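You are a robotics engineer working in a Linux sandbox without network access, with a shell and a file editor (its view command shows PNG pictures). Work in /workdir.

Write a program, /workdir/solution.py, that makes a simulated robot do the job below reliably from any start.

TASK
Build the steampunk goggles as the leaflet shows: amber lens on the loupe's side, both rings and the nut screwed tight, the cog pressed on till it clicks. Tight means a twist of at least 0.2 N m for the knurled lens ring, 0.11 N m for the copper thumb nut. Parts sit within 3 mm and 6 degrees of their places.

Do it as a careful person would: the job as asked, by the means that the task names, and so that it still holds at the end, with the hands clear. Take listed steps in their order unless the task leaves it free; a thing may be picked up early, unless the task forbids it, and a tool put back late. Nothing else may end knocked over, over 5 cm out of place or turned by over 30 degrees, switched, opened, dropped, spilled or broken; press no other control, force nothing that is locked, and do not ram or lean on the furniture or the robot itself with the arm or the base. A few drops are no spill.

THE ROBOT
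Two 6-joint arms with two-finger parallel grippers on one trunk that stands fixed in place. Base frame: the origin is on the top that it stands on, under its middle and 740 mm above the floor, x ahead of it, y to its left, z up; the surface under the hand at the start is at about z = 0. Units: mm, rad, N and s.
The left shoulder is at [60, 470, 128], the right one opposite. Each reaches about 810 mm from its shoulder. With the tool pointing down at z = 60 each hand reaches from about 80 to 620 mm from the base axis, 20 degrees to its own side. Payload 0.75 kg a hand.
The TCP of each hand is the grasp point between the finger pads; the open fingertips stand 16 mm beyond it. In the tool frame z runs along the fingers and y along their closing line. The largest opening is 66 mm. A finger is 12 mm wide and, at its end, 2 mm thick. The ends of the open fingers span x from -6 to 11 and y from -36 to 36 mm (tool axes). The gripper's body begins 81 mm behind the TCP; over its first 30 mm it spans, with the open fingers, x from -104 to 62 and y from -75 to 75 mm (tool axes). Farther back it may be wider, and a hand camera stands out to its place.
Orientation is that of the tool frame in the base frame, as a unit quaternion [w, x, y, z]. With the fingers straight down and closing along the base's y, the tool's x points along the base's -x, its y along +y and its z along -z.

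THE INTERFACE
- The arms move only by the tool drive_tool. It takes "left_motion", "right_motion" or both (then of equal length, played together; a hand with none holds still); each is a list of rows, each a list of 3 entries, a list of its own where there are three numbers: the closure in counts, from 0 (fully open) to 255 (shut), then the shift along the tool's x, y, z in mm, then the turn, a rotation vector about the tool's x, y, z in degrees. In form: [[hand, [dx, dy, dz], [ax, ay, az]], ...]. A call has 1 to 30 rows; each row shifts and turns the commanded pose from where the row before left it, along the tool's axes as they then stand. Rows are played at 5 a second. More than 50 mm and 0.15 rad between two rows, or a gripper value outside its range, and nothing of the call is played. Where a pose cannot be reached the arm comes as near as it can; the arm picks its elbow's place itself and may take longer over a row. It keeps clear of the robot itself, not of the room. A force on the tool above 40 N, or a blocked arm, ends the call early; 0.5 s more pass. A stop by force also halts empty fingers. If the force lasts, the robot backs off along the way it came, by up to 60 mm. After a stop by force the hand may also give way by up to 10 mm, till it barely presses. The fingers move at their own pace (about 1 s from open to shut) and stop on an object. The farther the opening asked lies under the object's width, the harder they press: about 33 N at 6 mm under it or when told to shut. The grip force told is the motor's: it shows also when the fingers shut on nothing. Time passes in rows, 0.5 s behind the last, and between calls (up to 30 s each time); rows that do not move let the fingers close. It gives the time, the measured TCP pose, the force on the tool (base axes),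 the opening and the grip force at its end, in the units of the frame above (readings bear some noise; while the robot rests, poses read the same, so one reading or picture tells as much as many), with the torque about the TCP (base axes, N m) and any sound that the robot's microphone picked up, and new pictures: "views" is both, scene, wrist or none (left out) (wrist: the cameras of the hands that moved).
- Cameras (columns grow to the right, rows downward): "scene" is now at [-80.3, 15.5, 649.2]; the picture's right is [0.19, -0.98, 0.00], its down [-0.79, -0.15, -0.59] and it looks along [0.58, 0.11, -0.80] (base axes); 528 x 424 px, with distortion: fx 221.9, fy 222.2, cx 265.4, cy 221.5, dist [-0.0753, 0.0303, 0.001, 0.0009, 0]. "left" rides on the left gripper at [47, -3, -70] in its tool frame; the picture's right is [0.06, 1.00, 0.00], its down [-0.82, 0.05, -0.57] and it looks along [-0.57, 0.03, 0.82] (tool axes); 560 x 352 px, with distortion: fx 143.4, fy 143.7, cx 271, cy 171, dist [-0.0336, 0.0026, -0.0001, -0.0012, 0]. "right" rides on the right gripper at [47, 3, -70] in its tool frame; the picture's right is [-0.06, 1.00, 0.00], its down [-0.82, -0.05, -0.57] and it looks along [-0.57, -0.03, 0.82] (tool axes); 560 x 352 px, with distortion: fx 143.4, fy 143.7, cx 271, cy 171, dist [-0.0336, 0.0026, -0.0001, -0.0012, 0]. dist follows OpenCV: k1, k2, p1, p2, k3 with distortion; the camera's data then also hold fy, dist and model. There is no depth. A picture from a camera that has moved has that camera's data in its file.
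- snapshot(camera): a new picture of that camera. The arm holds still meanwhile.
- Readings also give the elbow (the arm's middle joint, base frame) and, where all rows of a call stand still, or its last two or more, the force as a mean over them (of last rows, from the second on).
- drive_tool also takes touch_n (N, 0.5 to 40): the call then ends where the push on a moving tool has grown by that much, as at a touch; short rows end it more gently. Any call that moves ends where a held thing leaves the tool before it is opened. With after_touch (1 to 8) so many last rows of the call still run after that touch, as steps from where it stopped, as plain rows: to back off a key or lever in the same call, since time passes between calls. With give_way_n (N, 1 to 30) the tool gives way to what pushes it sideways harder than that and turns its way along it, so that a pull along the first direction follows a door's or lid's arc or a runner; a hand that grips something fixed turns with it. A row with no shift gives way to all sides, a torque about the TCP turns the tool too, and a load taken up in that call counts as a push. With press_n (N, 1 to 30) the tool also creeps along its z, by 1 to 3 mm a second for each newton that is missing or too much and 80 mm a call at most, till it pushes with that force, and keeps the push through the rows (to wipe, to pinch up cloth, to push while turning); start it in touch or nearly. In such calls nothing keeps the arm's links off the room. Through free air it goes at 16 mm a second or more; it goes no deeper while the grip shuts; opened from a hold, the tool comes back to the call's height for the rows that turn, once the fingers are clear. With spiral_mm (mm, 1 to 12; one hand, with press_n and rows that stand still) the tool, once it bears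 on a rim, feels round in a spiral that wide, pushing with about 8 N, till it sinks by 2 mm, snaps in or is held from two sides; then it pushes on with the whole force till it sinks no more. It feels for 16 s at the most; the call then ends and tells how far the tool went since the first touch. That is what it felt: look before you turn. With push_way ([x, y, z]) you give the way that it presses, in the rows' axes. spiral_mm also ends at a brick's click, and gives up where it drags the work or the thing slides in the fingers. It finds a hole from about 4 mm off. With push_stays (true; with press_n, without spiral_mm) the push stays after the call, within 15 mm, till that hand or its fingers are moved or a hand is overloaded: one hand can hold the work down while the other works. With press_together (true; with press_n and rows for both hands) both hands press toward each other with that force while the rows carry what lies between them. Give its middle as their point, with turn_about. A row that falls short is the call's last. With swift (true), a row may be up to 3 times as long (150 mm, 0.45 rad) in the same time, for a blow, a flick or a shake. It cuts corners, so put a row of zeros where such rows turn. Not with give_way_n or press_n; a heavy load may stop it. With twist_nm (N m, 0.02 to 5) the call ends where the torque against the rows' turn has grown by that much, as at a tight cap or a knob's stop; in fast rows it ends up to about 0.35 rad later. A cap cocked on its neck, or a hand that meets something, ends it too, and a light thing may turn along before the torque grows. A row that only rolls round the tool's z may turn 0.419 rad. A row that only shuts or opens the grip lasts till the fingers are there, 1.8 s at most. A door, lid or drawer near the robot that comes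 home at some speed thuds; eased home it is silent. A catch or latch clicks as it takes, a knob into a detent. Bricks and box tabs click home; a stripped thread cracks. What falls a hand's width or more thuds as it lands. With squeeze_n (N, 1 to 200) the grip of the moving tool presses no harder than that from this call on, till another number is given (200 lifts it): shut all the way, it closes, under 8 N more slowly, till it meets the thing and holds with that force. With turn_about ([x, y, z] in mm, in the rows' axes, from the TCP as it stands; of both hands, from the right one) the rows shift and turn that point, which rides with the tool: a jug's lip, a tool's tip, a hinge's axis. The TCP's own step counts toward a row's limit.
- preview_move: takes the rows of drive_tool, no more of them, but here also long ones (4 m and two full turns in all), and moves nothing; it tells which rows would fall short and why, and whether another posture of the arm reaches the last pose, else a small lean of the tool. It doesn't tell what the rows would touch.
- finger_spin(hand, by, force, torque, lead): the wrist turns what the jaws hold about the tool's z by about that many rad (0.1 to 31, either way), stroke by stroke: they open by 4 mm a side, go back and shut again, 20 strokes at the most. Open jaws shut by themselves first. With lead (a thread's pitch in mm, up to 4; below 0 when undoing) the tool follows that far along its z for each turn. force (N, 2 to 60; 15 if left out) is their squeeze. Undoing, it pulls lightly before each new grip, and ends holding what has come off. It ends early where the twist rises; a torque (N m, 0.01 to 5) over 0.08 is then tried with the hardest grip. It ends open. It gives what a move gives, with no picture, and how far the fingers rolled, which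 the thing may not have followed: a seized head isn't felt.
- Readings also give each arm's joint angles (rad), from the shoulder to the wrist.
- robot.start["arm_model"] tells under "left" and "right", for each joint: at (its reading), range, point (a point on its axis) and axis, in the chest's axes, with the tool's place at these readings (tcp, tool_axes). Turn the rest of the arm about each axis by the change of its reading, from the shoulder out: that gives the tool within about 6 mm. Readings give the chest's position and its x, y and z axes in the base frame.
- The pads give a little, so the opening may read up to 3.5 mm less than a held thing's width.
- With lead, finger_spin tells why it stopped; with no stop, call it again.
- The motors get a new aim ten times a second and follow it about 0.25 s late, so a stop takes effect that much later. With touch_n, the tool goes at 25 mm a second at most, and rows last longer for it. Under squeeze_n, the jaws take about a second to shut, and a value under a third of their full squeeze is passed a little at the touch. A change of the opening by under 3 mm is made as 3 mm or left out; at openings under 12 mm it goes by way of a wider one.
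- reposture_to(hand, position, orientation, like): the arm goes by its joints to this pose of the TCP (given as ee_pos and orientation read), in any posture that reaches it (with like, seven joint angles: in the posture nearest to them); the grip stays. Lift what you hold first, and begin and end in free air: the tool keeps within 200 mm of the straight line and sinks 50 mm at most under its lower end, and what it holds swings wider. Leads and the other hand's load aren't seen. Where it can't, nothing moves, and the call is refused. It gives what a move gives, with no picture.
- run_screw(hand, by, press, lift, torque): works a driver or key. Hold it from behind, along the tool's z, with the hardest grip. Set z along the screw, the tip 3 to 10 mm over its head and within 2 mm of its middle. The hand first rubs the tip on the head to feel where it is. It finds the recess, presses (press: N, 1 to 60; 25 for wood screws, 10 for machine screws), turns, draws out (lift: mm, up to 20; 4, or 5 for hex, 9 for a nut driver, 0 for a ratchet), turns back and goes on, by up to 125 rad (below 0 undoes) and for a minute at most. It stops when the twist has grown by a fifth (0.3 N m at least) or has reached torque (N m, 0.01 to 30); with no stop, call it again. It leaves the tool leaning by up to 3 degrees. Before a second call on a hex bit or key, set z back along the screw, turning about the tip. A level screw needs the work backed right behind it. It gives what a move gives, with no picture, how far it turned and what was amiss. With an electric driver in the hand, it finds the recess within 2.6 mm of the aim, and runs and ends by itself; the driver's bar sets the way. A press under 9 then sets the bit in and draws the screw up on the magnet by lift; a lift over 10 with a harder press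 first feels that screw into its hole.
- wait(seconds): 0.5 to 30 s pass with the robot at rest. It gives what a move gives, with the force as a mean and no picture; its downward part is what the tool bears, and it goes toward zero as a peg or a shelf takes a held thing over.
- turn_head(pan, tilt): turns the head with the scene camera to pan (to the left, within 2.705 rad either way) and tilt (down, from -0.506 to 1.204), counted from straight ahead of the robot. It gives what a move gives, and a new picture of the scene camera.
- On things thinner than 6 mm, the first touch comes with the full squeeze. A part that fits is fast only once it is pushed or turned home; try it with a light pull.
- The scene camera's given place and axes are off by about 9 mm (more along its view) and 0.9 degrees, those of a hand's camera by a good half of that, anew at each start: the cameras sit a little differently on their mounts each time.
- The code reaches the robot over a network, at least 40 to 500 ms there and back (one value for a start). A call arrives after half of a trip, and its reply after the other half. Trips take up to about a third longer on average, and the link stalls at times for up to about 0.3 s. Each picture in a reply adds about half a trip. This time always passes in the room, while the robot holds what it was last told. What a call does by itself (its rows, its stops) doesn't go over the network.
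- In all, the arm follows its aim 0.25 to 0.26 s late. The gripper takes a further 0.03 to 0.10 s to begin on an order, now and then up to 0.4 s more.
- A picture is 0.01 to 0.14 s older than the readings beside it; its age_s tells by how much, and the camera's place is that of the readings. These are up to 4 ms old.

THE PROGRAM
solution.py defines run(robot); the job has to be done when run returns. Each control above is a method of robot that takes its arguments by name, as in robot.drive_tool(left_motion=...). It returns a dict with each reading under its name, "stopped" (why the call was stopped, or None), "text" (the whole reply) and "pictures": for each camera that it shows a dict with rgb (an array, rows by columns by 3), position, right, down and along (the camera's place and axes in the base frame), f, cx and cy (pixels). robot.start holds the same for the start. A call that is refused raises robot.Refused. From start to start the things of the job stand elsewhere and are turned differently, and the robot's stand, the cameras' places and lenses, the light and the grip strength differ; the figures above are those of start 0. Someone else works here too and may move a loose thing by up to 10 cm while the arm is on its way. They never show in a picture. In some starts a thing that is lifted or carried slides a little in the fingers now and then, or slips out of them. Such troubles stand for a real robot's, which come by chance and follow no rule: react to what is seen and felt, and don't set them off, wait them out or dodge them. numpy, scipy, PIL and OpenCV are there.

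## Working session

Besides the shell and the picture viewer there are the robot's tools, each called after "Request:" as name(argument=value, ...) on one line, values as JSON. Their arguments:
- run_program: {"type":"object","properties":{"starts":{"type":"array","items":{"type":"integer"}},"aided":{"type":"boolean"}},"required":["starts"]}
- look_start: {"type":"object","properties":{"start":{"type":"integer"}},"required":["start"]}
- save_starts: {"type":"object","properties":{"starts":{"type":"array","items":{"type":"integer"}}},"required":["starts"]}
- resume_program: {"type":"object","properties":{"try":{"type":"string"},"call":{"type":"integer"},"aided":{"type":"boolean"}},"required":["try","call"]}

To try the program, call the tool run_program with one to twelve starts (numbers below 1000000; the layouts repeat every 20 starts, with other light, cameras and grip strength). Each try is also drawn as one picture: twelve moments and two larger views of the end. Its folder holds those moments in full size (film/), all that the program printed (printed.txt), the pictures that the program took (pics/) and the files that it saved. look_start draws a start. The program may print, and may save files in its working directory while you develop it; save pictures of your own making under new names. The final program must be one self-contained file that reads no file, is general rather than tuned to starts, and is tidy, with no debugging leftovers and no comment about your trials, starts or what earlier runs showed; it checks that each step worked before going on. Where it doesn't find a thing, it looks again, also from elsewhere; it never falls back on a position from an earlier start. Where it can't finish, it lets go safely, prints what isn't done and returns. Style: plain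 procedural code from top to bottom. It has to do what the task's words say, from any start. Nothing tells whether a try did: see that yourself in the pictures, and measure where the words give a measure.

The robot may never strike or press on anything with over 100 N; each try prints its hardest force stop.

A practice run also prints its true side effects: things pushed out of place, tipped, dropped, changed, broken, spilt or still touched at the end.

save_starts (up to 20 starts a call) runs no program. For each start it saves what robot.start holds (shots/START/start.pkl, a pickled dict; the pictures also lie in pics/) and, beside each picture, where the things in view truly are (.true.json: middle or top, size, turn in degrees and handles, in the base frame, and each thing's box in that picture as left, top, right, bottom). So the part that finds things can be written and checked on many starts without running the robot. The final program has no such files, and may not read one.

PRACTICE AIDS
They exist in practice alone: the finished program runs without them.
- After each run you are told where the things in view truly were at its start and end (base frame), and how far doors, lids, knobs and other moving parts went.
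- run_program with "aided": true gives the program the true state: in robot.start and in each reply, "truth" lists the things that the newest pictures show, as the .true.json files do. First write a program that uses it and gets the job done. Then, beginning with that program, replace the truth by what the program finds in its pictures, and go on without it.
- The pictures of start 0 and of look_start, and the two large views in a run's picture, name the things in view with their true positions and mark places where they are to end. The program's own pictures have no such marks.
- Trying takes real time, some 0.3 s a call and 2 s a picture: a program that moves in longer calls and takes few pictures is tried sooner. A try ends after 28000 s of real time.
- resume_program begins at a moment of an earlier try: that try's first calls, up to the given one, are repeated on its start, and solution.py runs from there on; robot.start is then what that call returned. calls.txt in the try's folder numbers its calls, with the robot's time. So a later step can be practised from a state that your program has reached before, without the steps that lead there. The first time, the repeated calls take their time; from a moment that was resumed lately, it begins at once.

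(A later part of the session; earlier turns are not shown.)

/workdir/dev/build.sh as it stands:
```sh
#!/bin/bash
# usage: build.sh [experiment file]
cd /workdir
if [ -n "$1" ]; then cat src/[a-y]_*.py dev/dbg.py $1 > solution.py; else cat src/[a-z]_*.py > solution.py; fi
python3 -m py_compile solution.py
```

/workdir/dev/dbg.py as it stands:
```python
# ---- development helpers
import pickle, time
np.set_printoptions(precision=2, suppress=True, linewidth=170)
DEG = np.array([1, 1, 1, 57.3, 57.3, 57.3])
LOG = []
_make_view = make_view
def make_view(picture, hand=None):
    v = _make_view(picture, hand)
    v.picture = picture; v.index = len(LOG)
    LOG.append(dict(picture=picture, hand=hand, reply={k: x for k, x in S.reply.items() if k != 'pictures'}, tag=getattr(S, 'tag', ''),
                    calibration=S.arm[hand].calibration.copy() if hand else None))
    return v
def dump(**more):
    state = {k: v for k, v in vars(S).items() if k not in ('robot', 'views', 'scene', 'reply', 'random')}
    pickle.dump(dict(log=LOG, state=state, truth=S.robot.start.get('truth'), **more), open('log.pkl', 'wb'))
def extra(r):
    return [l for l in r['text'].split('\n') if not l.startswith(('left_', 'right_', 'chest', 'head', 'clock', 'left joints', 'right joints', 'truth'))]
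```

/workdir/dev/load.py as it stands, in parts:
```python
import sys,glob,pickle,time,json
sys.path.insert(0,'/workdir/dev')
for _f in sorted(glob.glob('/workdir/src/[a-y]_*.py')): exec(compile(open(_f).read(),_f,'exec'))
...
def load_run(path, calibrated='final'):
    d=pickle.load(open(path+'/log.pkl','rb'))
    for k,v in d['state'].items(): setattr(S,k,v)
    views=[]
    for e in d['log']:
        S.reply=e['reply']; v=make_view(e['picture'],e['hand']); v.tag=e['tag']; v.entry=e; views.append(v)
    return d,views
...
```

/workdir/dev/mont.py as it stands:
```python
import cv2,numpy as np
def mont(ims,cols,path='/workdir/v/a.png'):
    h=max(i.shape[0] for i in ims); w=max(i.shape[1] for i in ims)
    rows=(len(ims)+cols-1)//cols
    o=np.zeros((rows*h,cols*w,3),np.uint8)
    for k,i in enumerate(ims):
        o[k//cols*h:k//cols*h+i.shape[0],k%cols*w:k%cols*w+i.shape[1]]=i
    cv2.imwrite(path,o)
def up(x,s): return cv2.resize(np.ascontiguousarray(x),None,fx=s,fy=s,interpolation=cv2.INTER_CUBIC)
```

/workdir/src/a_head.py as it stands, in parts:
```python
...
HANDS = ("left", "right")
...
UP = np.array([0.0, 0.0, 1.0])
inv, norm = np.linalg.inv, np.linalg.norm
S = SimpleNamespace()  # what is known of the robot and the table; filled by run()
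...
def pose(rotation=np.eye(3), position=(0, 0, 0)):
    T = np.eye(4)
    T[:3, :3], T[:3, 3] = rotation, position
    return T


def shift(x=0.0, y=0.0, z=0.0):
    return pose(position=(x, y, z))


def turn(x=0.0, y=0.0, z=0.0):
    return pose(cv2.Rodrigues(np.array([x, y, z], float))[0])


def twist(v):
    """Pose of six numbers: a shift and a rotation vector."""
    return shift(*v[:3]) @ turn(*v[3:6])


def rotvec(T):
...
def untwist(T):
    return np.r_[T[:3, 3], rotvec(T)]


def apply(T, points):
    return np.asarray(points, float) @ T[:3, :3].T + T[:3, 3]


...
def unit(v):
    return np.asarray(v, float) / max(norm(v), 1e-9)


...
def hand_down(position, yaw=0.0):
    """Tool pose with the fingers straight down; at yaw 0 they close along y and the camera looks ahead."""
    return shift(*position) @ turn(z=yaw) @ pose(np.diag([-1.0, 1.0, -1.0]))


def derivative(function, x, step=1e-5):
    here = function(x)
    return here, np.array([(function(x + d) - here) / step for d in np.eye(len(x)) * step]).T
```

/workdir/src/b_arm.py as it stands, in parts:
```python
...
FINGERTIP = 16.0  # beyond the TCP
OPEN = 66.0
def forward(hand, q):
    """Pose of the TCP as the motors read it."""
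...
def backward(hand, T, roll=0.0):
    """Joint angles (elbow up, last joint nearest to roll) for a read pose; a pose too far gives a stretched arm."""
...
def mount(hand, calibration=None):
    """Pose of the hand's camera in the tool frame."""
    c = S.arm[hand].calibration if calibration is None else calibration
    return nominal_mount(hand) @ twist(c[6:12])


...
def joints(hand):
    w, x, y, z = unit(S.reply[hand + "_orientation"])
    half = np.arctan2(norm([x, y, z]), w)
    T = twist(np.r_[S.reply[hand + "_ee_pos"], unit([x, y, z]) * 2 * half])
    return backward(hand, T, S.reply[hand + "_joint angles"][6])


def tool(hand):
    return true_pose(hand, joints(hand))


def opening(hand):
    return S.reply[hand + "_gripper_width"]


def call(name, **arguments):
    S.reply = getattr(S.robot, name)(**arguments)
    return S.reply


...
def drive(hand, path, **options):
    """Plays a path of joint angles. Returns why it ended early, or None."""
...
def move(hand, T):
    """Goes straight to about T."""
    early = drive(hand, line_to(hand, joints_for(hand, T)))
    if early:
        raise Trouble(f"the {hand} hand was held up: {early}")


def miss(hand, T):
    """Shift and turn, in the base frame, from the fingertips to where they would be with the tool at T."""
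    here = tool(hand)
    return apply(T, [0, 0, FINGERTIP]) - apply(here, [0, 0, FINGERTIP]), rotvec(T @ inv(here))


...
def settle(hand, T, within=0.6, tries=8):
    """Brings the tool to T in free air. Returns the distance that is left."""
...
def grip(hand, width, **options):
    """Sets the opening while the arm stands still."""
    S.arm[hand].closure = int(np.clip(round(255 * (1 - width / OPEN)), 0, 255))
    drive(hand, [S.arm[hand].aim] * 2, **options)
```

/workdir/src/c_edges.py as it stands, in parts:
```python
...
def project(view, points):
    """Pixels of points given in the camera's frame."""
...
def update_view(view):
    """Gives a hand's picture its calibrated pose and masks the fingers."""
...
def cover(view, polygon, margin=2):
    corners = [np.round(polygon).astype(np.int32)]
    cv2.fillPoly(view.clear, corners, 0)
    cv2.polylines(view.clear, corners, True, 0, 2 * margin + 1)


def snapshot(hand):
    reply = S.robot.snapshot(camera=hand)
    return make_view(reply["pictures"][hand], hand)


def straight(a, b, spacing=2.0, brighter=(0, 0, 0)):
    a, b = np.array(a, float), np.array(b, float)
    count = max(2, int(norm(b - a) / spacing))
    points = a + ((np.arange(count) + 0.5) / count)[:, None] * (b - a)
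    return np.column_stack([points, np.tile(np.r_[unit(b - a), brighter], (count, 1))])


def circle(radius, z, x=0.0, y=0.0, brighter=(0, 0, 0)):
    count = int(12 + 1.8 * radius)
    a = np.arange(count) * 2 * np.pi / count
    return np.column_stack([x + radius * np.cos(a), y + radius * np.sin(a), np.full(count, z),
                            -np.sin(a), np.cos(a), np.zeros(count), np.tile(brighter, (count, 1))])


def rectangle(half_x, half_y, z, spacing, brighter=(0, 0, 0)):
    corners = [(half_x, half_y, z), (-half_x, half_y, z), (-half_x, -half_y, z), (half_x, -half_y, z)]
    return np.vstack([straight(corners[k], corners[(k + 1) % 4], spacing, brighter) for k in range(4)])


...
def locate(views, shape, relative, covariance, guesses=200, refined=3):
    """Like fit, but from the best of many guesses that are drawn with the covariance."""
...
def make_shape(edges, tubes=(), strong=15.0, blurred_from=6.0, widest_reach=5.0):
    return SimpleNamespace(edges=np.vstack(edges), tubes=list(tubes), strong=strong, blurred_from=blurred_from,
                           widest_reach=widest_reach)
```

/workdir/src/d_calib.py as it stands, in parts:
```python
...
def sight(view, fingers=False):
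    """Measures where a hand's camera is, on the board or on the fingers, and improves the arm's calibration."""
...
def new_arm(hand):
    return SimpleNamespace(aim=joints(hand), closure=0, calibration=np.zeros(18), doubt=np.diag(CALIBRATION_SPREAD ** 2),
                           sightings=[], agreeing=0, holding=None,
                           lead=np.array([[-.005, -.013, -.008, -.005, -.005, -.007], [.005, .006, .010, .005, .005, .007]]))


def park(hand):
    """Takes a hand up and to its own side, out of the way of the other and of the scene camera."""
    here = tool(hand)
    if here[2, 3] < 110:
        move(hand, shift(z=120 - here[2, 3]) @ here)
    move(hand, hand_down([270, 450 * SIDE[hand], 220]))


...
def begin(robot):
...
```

View /workdir/v/a.png

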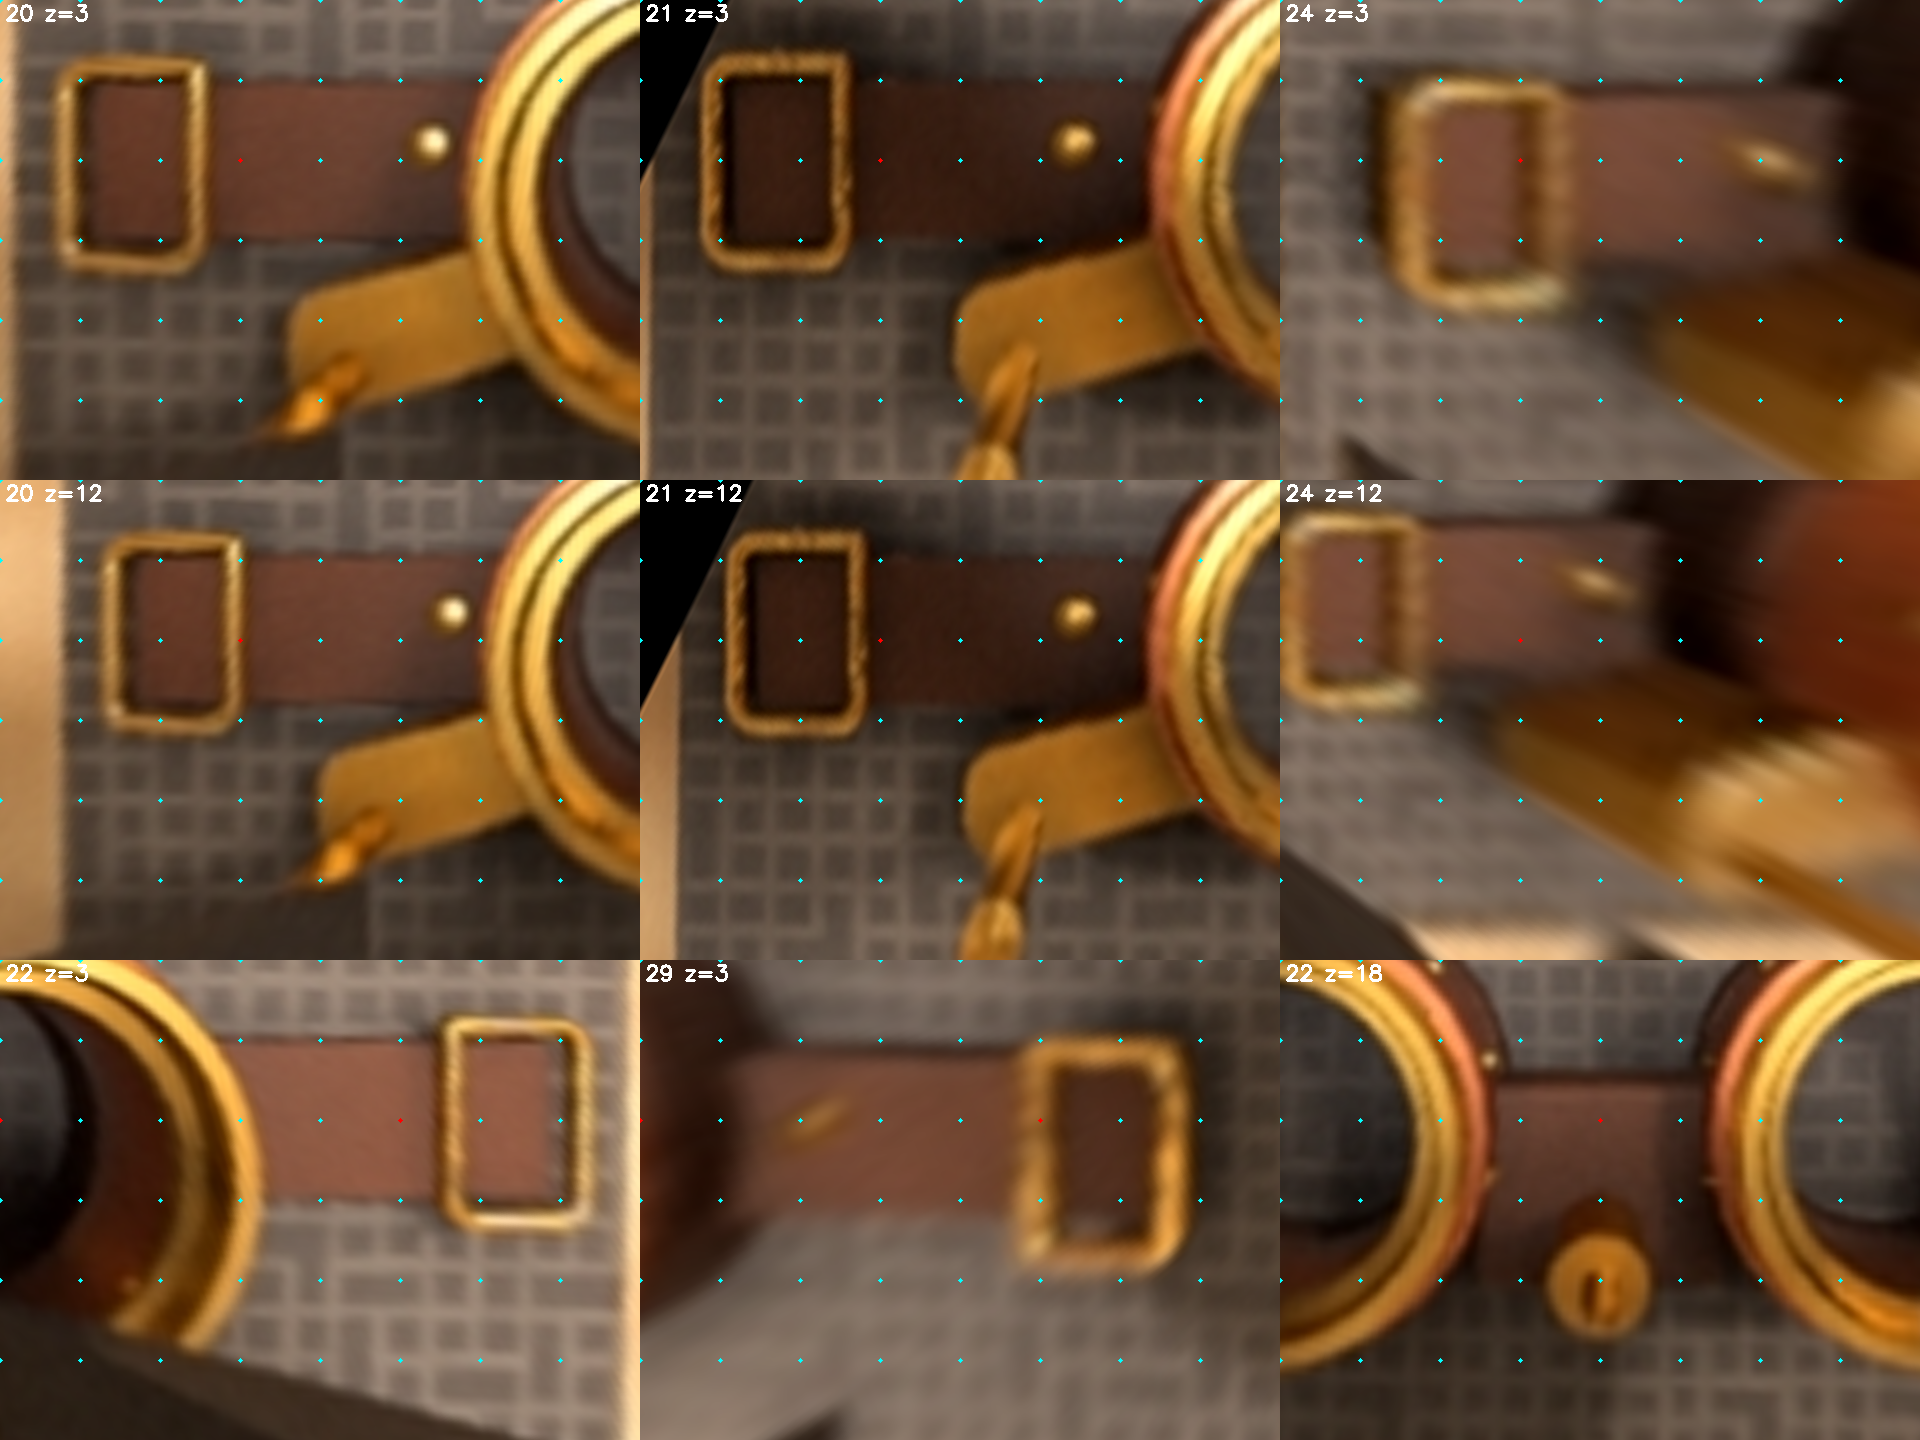

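```bash
cd /workdir && cat > src/e_shapes.py <<'E'
# ---------------------------------------------------------------- the kit
# A part's frame has its origin in the middle of its underside. The loupe's is at its eye, with x toward the glass.
# The goggle frame's y runs along the straps, and the post stands at +x, -y.

CUP_Y, POST, PEG = 40.0, np.array([22.0, -82.0]), np.array([15.0, 0.0])
LEDGE_TOP, NECK_TOP, BRACKET_TOP, POST_TOP, BOSS_TOP, PEG_TOP = 26.5, 31.3, 12.0, 55.0, 31.0, 38.5
LOUPE_LENGTH = norm(POST - [0, -CUP_Y])
LOUPE_YAW = np.arctan2(-CUP_Y - POST[1], -POST[0])


def turned_part(radius, low, high, bore=0.0, x=0.0):
    """Edges and tube of a cylinder, with or without a bore."""
    edges = [circle(radius, low, x), circle(radius, high, x)] + [circle(bore, z, x) for z in (low, high) if bore]
    return edges, [(x, 0, radius, bore, low, high)]


def joined(*pieces, strong=10.0):
    return make_shape(sum((edges for edges, _ in pieces), []), sum((tubes for _, tubes in pieces), []), strong)


def moved(shape, T):
    """Edges and tubes of a shape that stands upright at T."""
    edges = np.column_stack([apply(T, shape.edges[:, :3]), shape.edges[:, 3:6] @ T[:3, :3].T, shape.edges[:, 6:]])
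    return [edges], [(*apply(T, [x, y, 0])[:2], outer, inner, low + T[2, 3], high + T[2, 3])
                     for x, y, outer, inner, low, high in shape.tubes]


def bare_frame():
    edges, tubes = [circle(5.5, BOSS_TOP, *PEG), circle(2.5, POST_TOP, *POST)], []
    for side in (1, -1):
        edges += [circle(r, z, 0, side * CUP_Y) for r, z in ((22, NECK_TOP), (19, LEDGE_TOP), (27, 25))]
        edges += [rectangle(13.3, 9.3, 6, 2.0, (-0.7, -0.5, 0)) + np.r_[0, side * 111.8, np.zeros(7)]]
        edges += [straight((x, side * 68, 2.5), (x, side * 101, 2.5), 3) for x in (10, -10)]
        tubes += [(0, side * CUP_Y, 24.5, 22, LEDGE_TOP, NECK_TOP), (0, side * CUP_Y, 27, 19, 0, 25)]
    bracket = shift(*POST, BRACKET_TOP) @ turn(z=LOUPE_YAW)
    edges += [straight(*apply(bracket, [[-4, y, 0], [20, y, 0]])) for y in (7, -7)]
    return edges, tubes + [(*POST, 2.1, 0, BRACKET_TOP, 47), (*POST, 2.5, 0, 47, POST_TOP), (*PEG, 5.5, 0, 26.1, BOSS_TOP)]


def kind(shape, radius, height, tips):
    """radius: where the fingers take it; tips: how high the fingertips then are over its underside."""
    return SimpleNamespace(shape=shape, radius=radius, height=height, tips=tips)


STEM = [straight((7, -2, 4), (32, -2, 4)), straight((32, 2, 4), (7, 2, 4))], []
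KINDS = {
    "lens": kind(joined(turned_part(21, 0, 8.5)), 21, 8.5, 3.0),
    "ring": kind(joined(turned_part(29, 0, 14), ([circle(17.5, 14)], [])), 29, 14, 4.0),
    "spacer": kind(joined(turned_part(7, 0, 26, 3)), 7, 26, 12.0),
    "loupe": kind(joined(turned_part(6.5, 0, 8, 2.75), turned_part(15, 0, 8, 12.5, LOUPE_LENGTH), STEM), 6.5, 8, 2.0),
    "nut": kind(joined(turned_part(11, 4, 14, 2.75)), 11, 14, 5.5),
    "cog": kind(joined(([circle(9.7, 2.5), circle(6.8, 2.5), circle(6.8, 9)], [(0, 0, 6.8, 0, 2.5, 9)])), 6.8, 14, 4.0),
}
# In the leaflet's order: name, kind, and the part's place on the frame.
STEPS = (
    ("amber lens", "lens", shift(0, -CUP_Y, LEDGE_TOP)),
    ("green lens", "lens", shift(0, CUP_Y, LEDGE_TOP)),
    ("first ring", "ring", shift(0, -CUP_Y, 25)),
    ("second ring", "ring", shift(0, CUP_Y, 25)),
    ("spacer", "spacer", shift(*POST, BRACKET_TOP)),
    ("loupe", "loupe", shift(*POST, BRACKET_TOP + 26) @ turn(z=LOUPE_YAW)),
    ("nut", "nut", shift(*POST, BRACKET_TOP + 34)),
    ("cog", "cog", shift(*PEG, BOSS_TOP)),
)


def new_parts():
    return {name: SimpleNamespace(name=name, kind=key, seat=seat, pose=None, fitted=False, **vars(KINDS[key]))
            for name, key, seat in STEPS}


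def frame_shape():
    """The frame with the parts that are on it by now."""
    return joined(bare_frame(), *(moved(part.shape, part.seat) for part in S.parts.values() if part.fitted), strong=15.0)


def spread(across, up, tilt, yaw):
    return np.diag(np.array([across, across, up, tilt, tilt, yaw]) ** 2)


def refit(shape, T, views, covariance, guesses=150):
    """Best pose of a shape near T, and how much of its outline the pictures bear out."""
    cameras = [inv(view.pose) @ T for view in views]
    found = locate(views, shape, lambda x: [camera @ twist(x) for camera in cameras], covariance, guesses)
    return T @ twist(found.x), found.quality


E
cat >> dev/dbg.py <<'E'
TRUTH_NAME = {'amber lens':'amber goggle lens','green lens':'green goggle lens','first ring':'knurled lens ring','second ring':'knurled lens ring',
  'spacer':'black loupe spacer','loupe':'swing loupe','nut':'copper thumb nut','cog':'silver brow cog'}
def from_truth():
    tr = S.robot.start['truth']
    b = [t for t in tr if 'board' in t['name']][0]
    W = S.board @ inv(shift(*b['centre'][:2]) @ turn(z=np.radians(b['yaw'] + 90)))
    S.W = W; S.parts = new_parts()
    for n, p in S.parts.items():
        t = [t for t in tr if t['name'] == TRUTH_NAME[n]][-1 if n == 'second ring' else 0]
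        p.pose = W @ shift(*t['centre'][:2], t['foot_top_z'][0]) @ turn(z=np.radians(t['yaw']))
        if n == 'loupe': p.pose = p.pose @ turn(z=np.pi) @ shift(-28)
    t = [t for t in tr if t['name'] == 'goggle frame'][0]
    S.frame = W @ shift(*t['centre'][:2], t['foot_top_z'][0]) @ turn(z=np.radians(t['yaw'] + 90))
def say(*a):
    print(f"{S.reply['clock']:.0f}s", *a)
def state(h):
    r = S.reply
    return f"F{np.array(r[h+'_ft_force'])} M{np.array(r[h+'_ft_torque'])} w{r[h+'_gripper_width']} g{r[h+'_grip_force']} {extra(r)}"
def save_state():
    pickle.dump({k: v for k, v in vars(S).items() if k not in ('robot', 'views', 'scene', 'reply')}, open(f'state_{getattr(S, "tag", "")}.pkl', 'wb'))
E
cat > dev/e3.py <<'E'
def over(P, height, yaw):
    return hand_down(np.add(P,[0,0,height+FINGERTIP]),yaw)@shift(-2.5)
def pick(h,p,yaw):
    S.tag=p.name+' look'
    P=p.pose[:3,3]
    grip(h,OPEN)
    move(h,over(P,90,yaw))
    move(h,over(P,p.height+22,yaw)@shift(-40)); v1=snapshot(h); sight(v1)
    settle(h,over(P,p.height+14,yaw),2); v2=snapshot(h); sight(v2); update_view(v1)
    T,q=refit(p.shape,p.pose,[v1,v2],spread(3,1.5,.01,.05)); say(p.name,'seen',untwist(inv(p.pose)@T)*DEG,round(q,2)); p.pose=T
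    P=T[:3,3]
    grip(h,min(OPEN,2*p.radius+16))
    settle(h,over(P,p.height+6,yaw),1.2)
    G=over(P,p.tips,yaw); settle(h,G,1.0,5); say('at grip',*miss(h,G))
    rel=inv(tool(h))@p.pose
    grip(h,0); say('gripped',state(h))
    move(h,over(P,70,yaw)); S.tag=p.name+' held'; v=snapshot(h)
    rel[1,3]=0
    T,q=refit(p.shape,v.tool@rel,[v],spread(1,1,.03,.03)); held=inv(v.tool)@T
    say('held',rel[:3,3],held[:3,3],untwist(inv(rel)@held)*DEG,round(q,2),opening(h))
    return held
def see_frame(h,p,held):
    v=snapshot(h)
    if p:
        px=project(v,apply(inv(mount(h))@held,p.shape.edges[:,:3]))
        cover(v,cv2.convexHull(px.astype(np.float32))[:,0],3)
    T,q=refit(frame_shape(),S.frame,[v],spread(1.5,1,.004,.015)); say('frame',untwist(inv(S.frame)@T)*DEG,round(q,2)); S.frame=T
def aim_for(h,p,held,above,yaw):
    seat=S.frame@p.seat
    G=hand_down([0,0,0],yaw); part=G@held
    tilt=np.cross(part[:3,2],UP); G=turn(*tilt)@G
    return shift(*(seat[:3,3]+[0,0,above]-(G@held)[:3,3]))@G
def run(robot):
    begin(robot); from_truth()
    h='left'
    for name in ('amber lens','first ring'):
        p=S.parts[name]; held=pick(h,p,-.8); yaw=-.52
        S.tag=name+' place'
        move(h,aim_for(h,p,held,45,yaw)@shift(-35)); see_frame(h,p,held)
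        settle(h,aim_for(h,p,held,18,yaw),1.5); see_frame(h,p,held)
        G=aim_for(h,p,held,9 if p.kind=='lens' else 12,yaw); settle(h,G,.8); say('hover',*miss(h,G)); see_frame(h,p,held)
        G=aim_for(h,p,held,0,yaw); say('before',*miss(h,G))
        early=drive(h,[S.arm[h].aim]*3,press_n=10,spiral_mm=3); S.arm[h].aim=joints(h); say('pressed',miss(h,G)[0],state(h)); snapshot(h)
        if p.kind=='ring':
            for k in range(3):
                call('finger_spin',hand=h,by=3.0,force=20,torque=0.25,lead=2.0); say('spin',miss(h,G)[0],state(h)); snapshot(h)
            S.arm[h].aim=joints(h)
        grip(h,2*p.radius+8); move(h,shift(z=50)@tool(h)); snapshot(h); p.fitted=True
    dump()
E
dev/build.sh dev/e3.py
```

```text
(no output)
```

Request:
run_program(starts=[2], aided=true)

```text
start 2: the program ran to its end; ended at 316 s after 129 calls; force stops 0; side effects: none; picture: runs/008_start2/film.png
truly, at the start (base frame, mm): goggle frame middle [220.0, 25.0, 38.0], turned -90.0 degrees; green goggle lens middle [371.0, -33.0, 5.0], turned -80.0 degrees; amber goggle lens middle [154.0, 209.0, 14.0], turned -122.0 degrees; black loupe spacer middle [283.0, -33.0, 22.0], turned -137.0 degrees; swing loupe middle [181.0, -205.0, 13.0], turned -88.0 degrees; knurled lens ring middle [308.0, 256.0, 16.0], turned 18.0 degrees; knurled lens ring middle [170.0, 290.0, 16.0], turned -90.0 degrees; copper thumb nut middle [338.0, -208.0, 7.0], turned 179.0 degrees; silver brow cog middle [128.0, -192.0, 16.0], turned 21.0 degrees; goggles leaflet middle [524.0, 38.0, 133.0], turned -88.0 degrees; goggles project board middle [220.0, 25.0, 11.0], turned -90.0 degrees
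truly, at the end (base frame, mm): goggle frame middle [267.0, -7.0, 38.0], turned 153.0 degrees; green goggle lens middle [371.0, -33.0, 5.0], turned -80.0 degrees; amber goggle lens middle [231.0, 11.0, 41.0], turned 132.0 degrees; black loupe spacer middle [282.0, -58.0, 22.0], turned 172.0 degrees; swing loupe middle [181.0, -205.0, 13.0], turned -88.0 degrees; knurled lens ring middle [231.0, 12.0, 43.0], turned 94.0 degrees; knurled lens ring middle [170.0, 290.0, 16.0], turned -90.0 degrees; copper thumb nut middle [338.0, -208.0, 7.0], turned 179.0 degrees; silver brow cog middle [128.0, -192.0, 16.0], turned 21.0 degrees; goggles project board middle [220.0, 25.0, 11.0], turned -90.0 degrees; goggles leaflet middle [524.0, 38.0, 133.0], turned -88.0 degrees; ball of twine middle [545.0, -655.0, 35.0], turned 90.0 degrees
77s amber lens seen [-0.26  0.11 -0.43 -0.23  0.08  0.  ] 0.73
89s at grip [ 1.29  1.3  -0.37] [ 0. -0. -0.]
91s gripped F[-0.1 -0.6  1. ] M[ 0.09  0.13 -0.03] w40.3 g27.9 []
92s held [ 2.52  0.   19.37] [ 2.16  0.18 18.84] [-0.09  0.39  0.53 -0.59  0.15  0.  ] 0.66 40.3
95s frame [-0.09  0.24 -0.35  0.05  0.08 -0.03] 0.55
104s frame [-0.01  0.08  0.09  0.19  0.02 -0.04] 0.51
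108s hover [ 0.21  0.31 -0.29] [-0. -0.  0.]
108s frame [-0.08 -0.11  0.24 -0.01  0.02 -0.  ] 0.49
108s before [ 0.13  0.21 -9.04] [-0. -0.  0.]
126s pressed [-1.32  5.11 -2.61] F[ 4.  -9.6 11.5] M[-0.1   0.23  0.07] w40.3 g28.6 ['the left tool went since the first touch: [-0.2, -0.1, -1.3]']
146s first ring seen [ 0.25  0.32 -0.35 -0.25 -0.21  0.  ] 0.44
157s at grip [-0.25 -0.78  0.13] [-0.  0. -0.]
158s gripped F[ 0.9 -0.2  0.6] M[-0.14 -0.1  -0.01] w56.4 g27.8 []
160s held [ 2.12  0.   19.86] [-0.1   0.35 20.64] [ 1.31 -1.82 -0.79 -1.43  1.09 -0.  ] 0.48 56.4
162s frame [ 0.52  4.24  0.14 -0.07  0.04 -0.42] 0.48
170s frame [ 0.19 -0.15 -0.29  0.02  0.03 -0.27] 0.49
183s hover [ 0.32 -1.29 -0.01] [-0. -0. -0.]
183s frame [ 0.16 -0.04  0.08  0.05  0.04 -0.02] 0.5
183s before [  0.48  -1.35 -11.97] [-0. -0. -0.]
202s pressed [-1.22  1.72  3.22] F[ 3.8 -8.5 10. ] M[ 0.21  0.15 -0.15] w55.6 g25.6 ['the left tool went since the first touch: [0.3, -0.2, -3.7]']
210s spin [-4.53 -4.06  6.34] F[ 3.3 -1.3  3.9] M[-0.13  0.03  0.04] w65.8 g0.0 ['fingers rolled: 3.002', 'strokes: 2']
275s spin [ 0.02  0.38 -6.18] F[ 0.  -1.8  2.4] M[-0.06 -0.09  0.43] w66.0 g0.1 ['fingers rolled: 1.868', 'strokes: 4', 'stopped: the twist at the wrist rose to the torque asked for']
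312s spin [  4.39  -2.51 -13.77] F[0.5 1.3 0.6] M[ 0.08  0.03 -0.05] w0.0 g15.6 ['fingers rolled: 0.0', 'strokes: 0', 'stopped: the grip shut on nothing']
```

```bash
cd /workdir && cat > dev/show.py <<'E'
import sys,pickle; sys.path.insert(0,'/workdir/dev')
from mont import *
d=pickle.load(open(sys.argv[1]+'/log.pkl','rb')); sel=sys.argv[2]; s=float(sys.argv[3]) if len(sys.argv)>3 else 1.5; cols=int(sys.argv[4]) if len(sys.argv)>4 else 4
ims=[]
for i,e in enumerate(d['log']):
    if (sel[0].isdigit() and i in eval('['+sel+']')) or (not sel[0].isdigit() and any(t in e['tag'] for t in sel.split(','))):
        im=e['picture']['rgb'][:,:,::-1]; im=up(im[40:260,130:420] if e['hand'] else im[100:320,120:410],s)
        cv2.putText(im,f"{i} {e['tag']} {e['reply']['clock']:.0f}s",(4,16),0,.5,(255,255,255),2);cv2.putText(im,f"{i} {e['tag']} {e['reply']['clock']:.0f}s",(4,16),0,.5,(0,0,0),1); ims.append(im)
mont(ims[-24:],cols)
E
python3 dev/show.py runs/008_start2 place; tail -12 runs/008_start2/calls.txt | cut -c1-200
```

```text
118 182.9 s snapshot
119 201.8 s drive_tool
120 202.0 s snapshot
121 210.3 s finger_spin
122 210.6 s snapshot
123 275.2 s finger_spin
124 275.4 s snapshot
125 312.2 s finger_spin
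126 312.4 s snapshot
127 314.5 s drive_tool
128 315.8 s drive_tool
129 315.9 s snapshot
```

View /workdir/v/a.png

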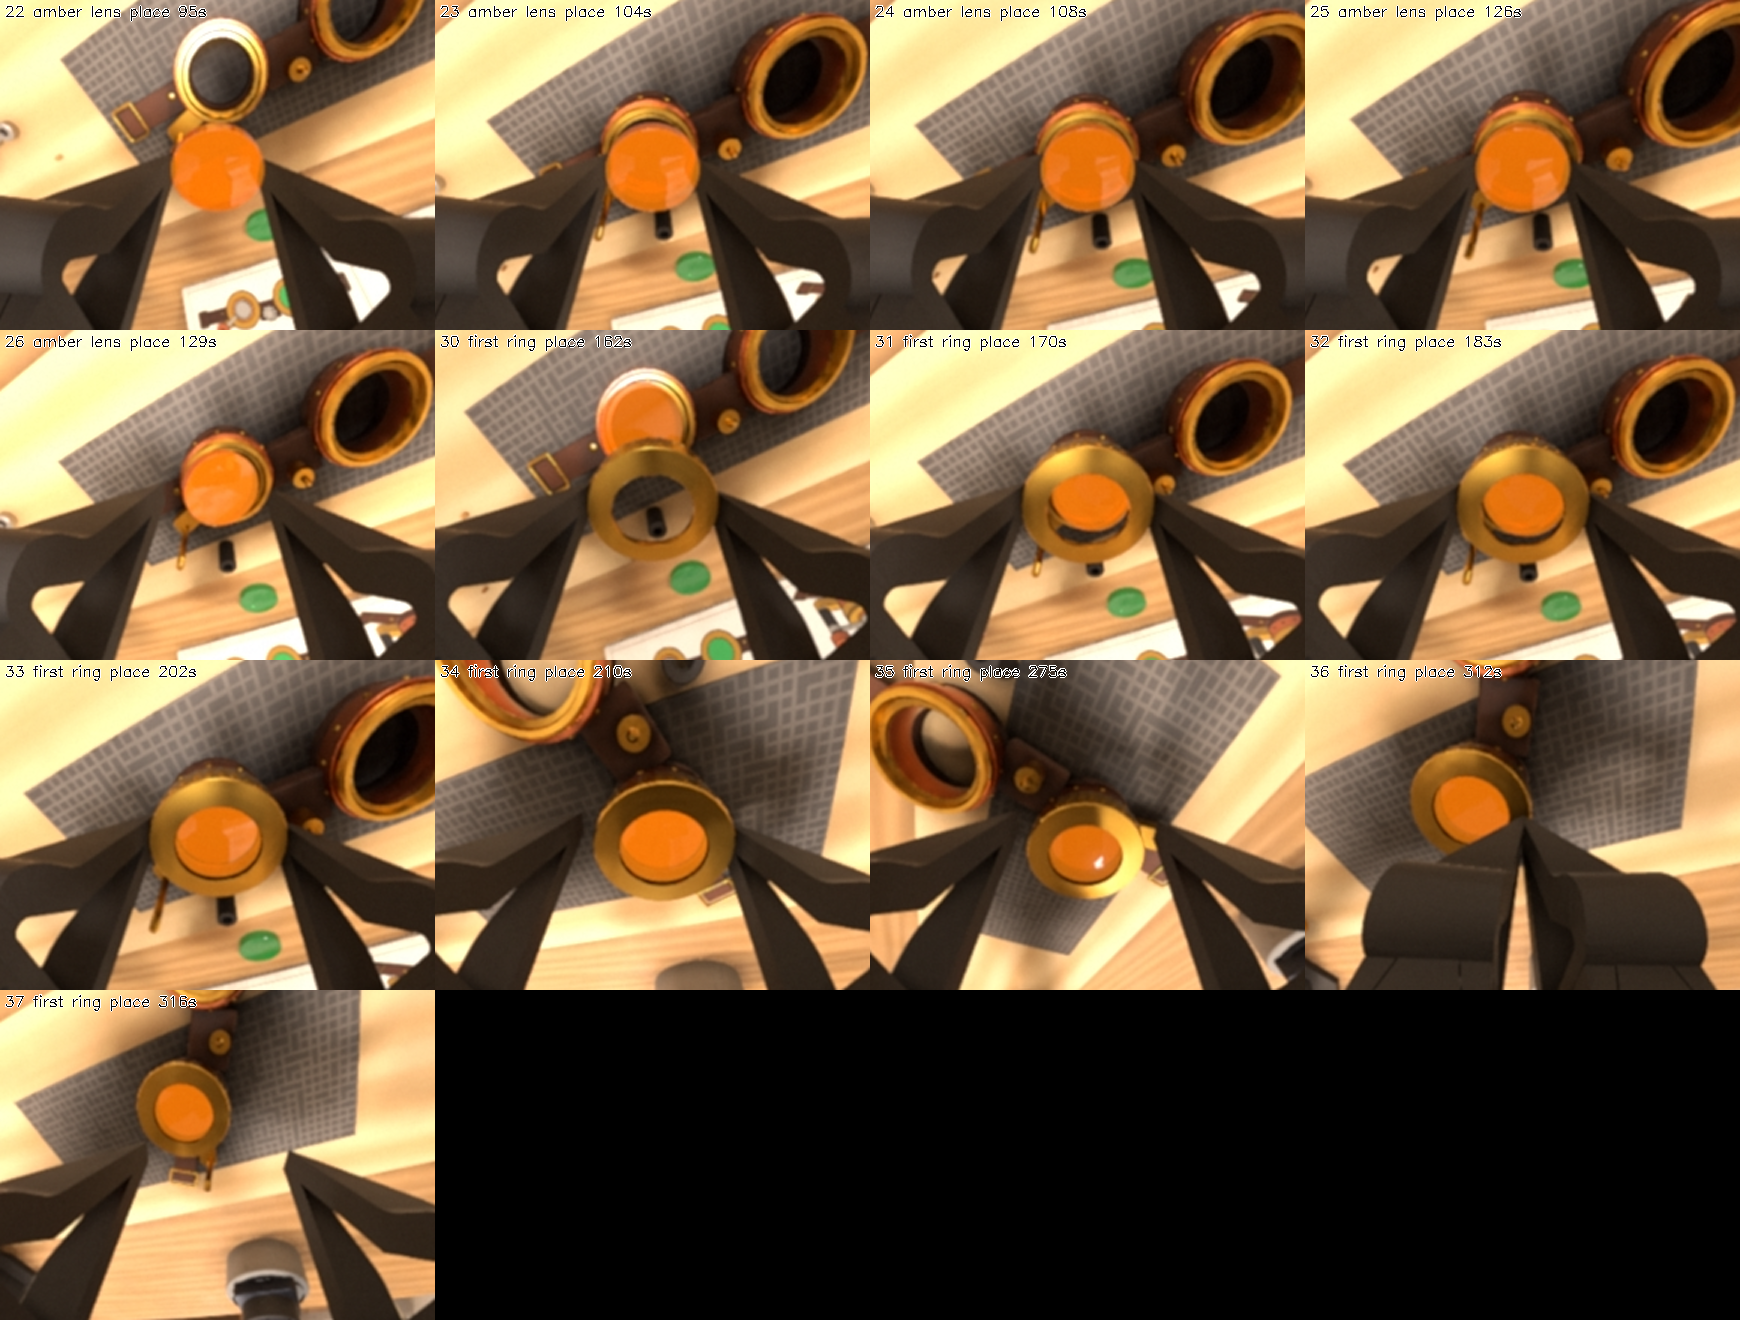

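```bash
cd /workdir && cat > dev/k4.py <<'E'
exec(open('dev/load.py').read())
h='right'; q0=backward(h,hand_down([240,0,120]))
def jac(h,q):
    T=forward(h,q)
    _,J=derivative(lambda x: np.r_[forward(h,x)[:3,3]/1000,rotvec(forward(h,x)@inv(T))],q); return J
for s in (2,5):
    rec=pickle.load(open(f'runs/007_start{s}/rec.pkl','rb'))[:105]
    E=np.array([a-q for _,_,a,q,f,m in rec]); W=np.array([np.r_[f,m] for _,_,a,q,f,m in rec])
    tau=np.array([jac(h,q0+r[3]).T@w for r,w in zip(rec,W)])
    for j in range(6):
        c=np.polyfit(E[:,j],tau[:,j],1); print(s,j,c,np.corrcoef(E[:,j],tau[:,j])[0,1].round(2),tau[:,j].min().round(2),tau[:,j].max().round(2))
    J=jac(h,q0)
    A=np.linalg.lstsq(np.c_[E,np.ones(len(E))],W,rcond=None)[0]; print(A.T); print((W-np.c_[E,np.ones(len(E))]@A).std(0))
print(-inv(J.T)@np.diag([43,265,227,10,37,10.4]))
E
python3 dev/k4.py
```

```text
2 0 [-36.1   -0.08] -0.68 -0.98 0.69
2 1 [26.64  0.29] 0.41 -1.52 1.55
2 2 [-192.13    0.59] -0.58 -3.91 3.71
2 3 [-42.37   0.12] -0.67 -0.47 0.37
2 4 [60.37 -0.18] 0.16 -2.9 2.52
2 5 [-16.82  -0.02] -0.91 -0.15 0.17
[[ -472.42   -97.81   155.31    62.31   247.02   297.76    -0.39]
 [-1339.49  -309.02   453.77    34.77   722.47   672.05    -1.58]
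 [ -380.61   117.01   240.04    57.59   174.88   227.92    -0.18]
 [   24.35    -2.33    -4.38   -12.96    -3.97   -18.2      0.04]
 [  -16.13    -0.45     3.59     3.11     5.31    11.6     -0.  ]
 [   12.97     0.57    -1.03     9.05    -0.52    -0.48    -0.01]]
[1.25 3.01 1.02 0.06 0.05 0.03]
5 0 [-44.87  -0.04] -0.7 -0.93 1.07
5 1 [42.21  0.49] 0.6 -1.33 1.69
5 2 [-205.42   -0.69] -0.6 -3.99 3.91
5 3 [-40.14   0.12] -0.62 -0.5 0.52
5 4 [-8.66 -0.59] -0.02 -3.13 2.74
5 5 [-13.89  -0.03] -0.82 -0.16 0.14
[[ -280.72  -181.99   140.97    80.64   295.78   261.99    -0.34]
 [-1028.11  -527.52   367.6    181.25   778.57   651.35    -1.53]
 [ -272.57    82.27   217.96    73.37   205.06   194.04    -0.4 ]
 [    8.87    -1.34    -1.83   -11.72    -4.54    -5.36     0.03]
 [  -12.51     2.29     4.93     4.41     3.38     5.82     0.  ]
 [    9.17     0.62    -0.86     5.63    -1.3      2.93     0.01]]
[0.94 2.32 0.84 0.06 0.04 0.03]
[[  79.79 -377.95  546.87   -0.    -36.37   19.3 ]
 [ -30.56 -986.9  1427.95   -0.    -94.96   -7.39]
 [  -0.    123.91  582.56   -0.   -112.26   -0.  ]
 [   6.1   197.13 -285.23   -3.6    53.52    1.91]
 [  15.94  -75.5   109.24   -9.4   -20.5     4.99]
 [  -0.     -0.      0.      0.     -0.     10.4 ]]
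```

```bash
cd /workdir && cat > dev/e2.py <<'E'
def run(robot):
    S.robot, S.reply, S.random = robot, robot.start, np.random.default_rng(0)
    S.arm = {hand: new_arm(hand) for hand in HANDS}
    park('left'); h='right'
    move(h,hand_down([240,-40,130]))
    rec=[]
    for j in (4,2,0,3):
        q0=joints(h); drive(h,[q0]*2)
        x=0
        for step,n in ((.001,32),(-.001,36)) if j in (2,4) else ((.001,24),):
            for i in range(n):
                x+=step; drive(h,[q0+np.eye(6)[j]*x]); r=S.reply
                rec.append((j,x,q0,joints(h),r[h+'_joint angles'],r[h+'_ee_pos'],r[h+'_orientation'],r[h+'_elbow']))
    pickle.dump(rec,open('rec.pkl','wb'))
E
dev/build.sh dev/e2.py; cat > dev/k5.py <<'E'
exec(open('dev/load.py').read())
np.set_printoptions(precision=1)
rec=pickle.load(open(sys.argv[1]+'/rec.pkl','rb')); h='right'
for j in (4,2,0,3):
    R=[r for r in rec if r[0]==j]; T0=forward(h,R[0][2]); r=unit(T0[:3,3]*[1,1,0]-[60,-470,0]); B=np.array([r,np.cross(UP,r),UP])
    print('joint',j+1,'mm per mrad',B@(forward(h,R[0][2]+np.eye(6)[j]*.001)[:3,3]-T0[:3,3])*10,'/10')
    P=np.array([B@(x[5]-T0[:3,3]) for x in R]); Q=np.array([np.array(x[4])[[0,1,3,4,5,6]]-x[2] for x in R])*1000
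    for k in range(3): print('rtz'[k],' '.join('%.1f'%v for v in P[:,k]))
    for k in ((1,2,4) if j in (2,4) else (0,3)): print('q%d'%(k+1),' '.join('%.0f'%v for v in Q[:,k]))
    print('w',' '.join('%.0f'%(1000*np.dot(rotvec(forward(h,x[3])@inv(T0)),B[1 if j in (2,4) else 0])) for x in R))
E
```

```text
(no output)
```

Request:
run_program(starts=[2], aided=true)

```text
start 2: the program ran to its end; ended at 178 s after 190 calls; force stops 0; side effects: none; picture: runs/009_start2/film.png
truly, at the start (base frame, mm): goggle frame middle [220.0, 25.0, 38.0], turned -90.0 degrees; green goggle lens middle [371.0, -33.0, 5.0], turned -80.0 degrees; amber goggle lens middle [154.0, 209.0, 14.0], turned -122.0 degrees; black loupe spacer middle [283.0, -33.0, 22.0], turned -137.0 degrees; swing loupe middle [181.0, -205.0, 13.0], turned -88.0 degrees; knurled lens ring middle [308.0, 256.0, 16.0], turned 18.0 degrees; knurled lens ring middle [170.0, 290.0, 16.0], turned -90.0 degrees; copper thumb nut middle [338.0, -208.0, 7.0], turned 179.0 degrees; silver brow cog middle [128.0, -192.0, 16.0], turned 21.0 degrees; goggles leaflet middle [524.0, 38.0, 133.0], turned -88.0 degrees; goggles project board middle [220.0, 25.0, 11.0], turned -90.0 degrees
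truly, at the end (base frame, mm): goggle frame middle [220.0, 25.0, 38.0], turned -90.0 degrees; green goggle lens middle [371.0, -33.0, 5.0], turned -80.0 degrees; amber goggle lens middle [154.0, 209.0, 14.0], turned -122.0 degrees; black loupe spacer middle [283.0, -33.0, 22.0], turned -137.0 degrees; swing loupe middle [181.0, -205.0, 13.0], turned -88.0 degrees; knurled lens ring middle [308.0, 256.0, 16.0], turned 18.0 degrees; knurled lens ring middle [170.0, 290.0, 16.0], turned -90.0 degrees; copper thumb nut middle [338.0, -208.0, 7.0], turned 179.0 degrees; silver brow cog middle [128.0, -192.0, 16.0], turned 21.0 degrees; goggles project board middle [220.0, 25.0, 11.0], turned -90.0 degrees; goggles leaflet middle [524.0, 38.0, 133.0], turned -88.0 degrees; art brush middle [532.0, 690.0, 125.0], turned -176.0 degrees; art brush middle [525.0, 699.0, 126.0], turned -162.0 degrees; tall glass middle [546.0, 704.0, 75.0], turned 90.0 degrees
```

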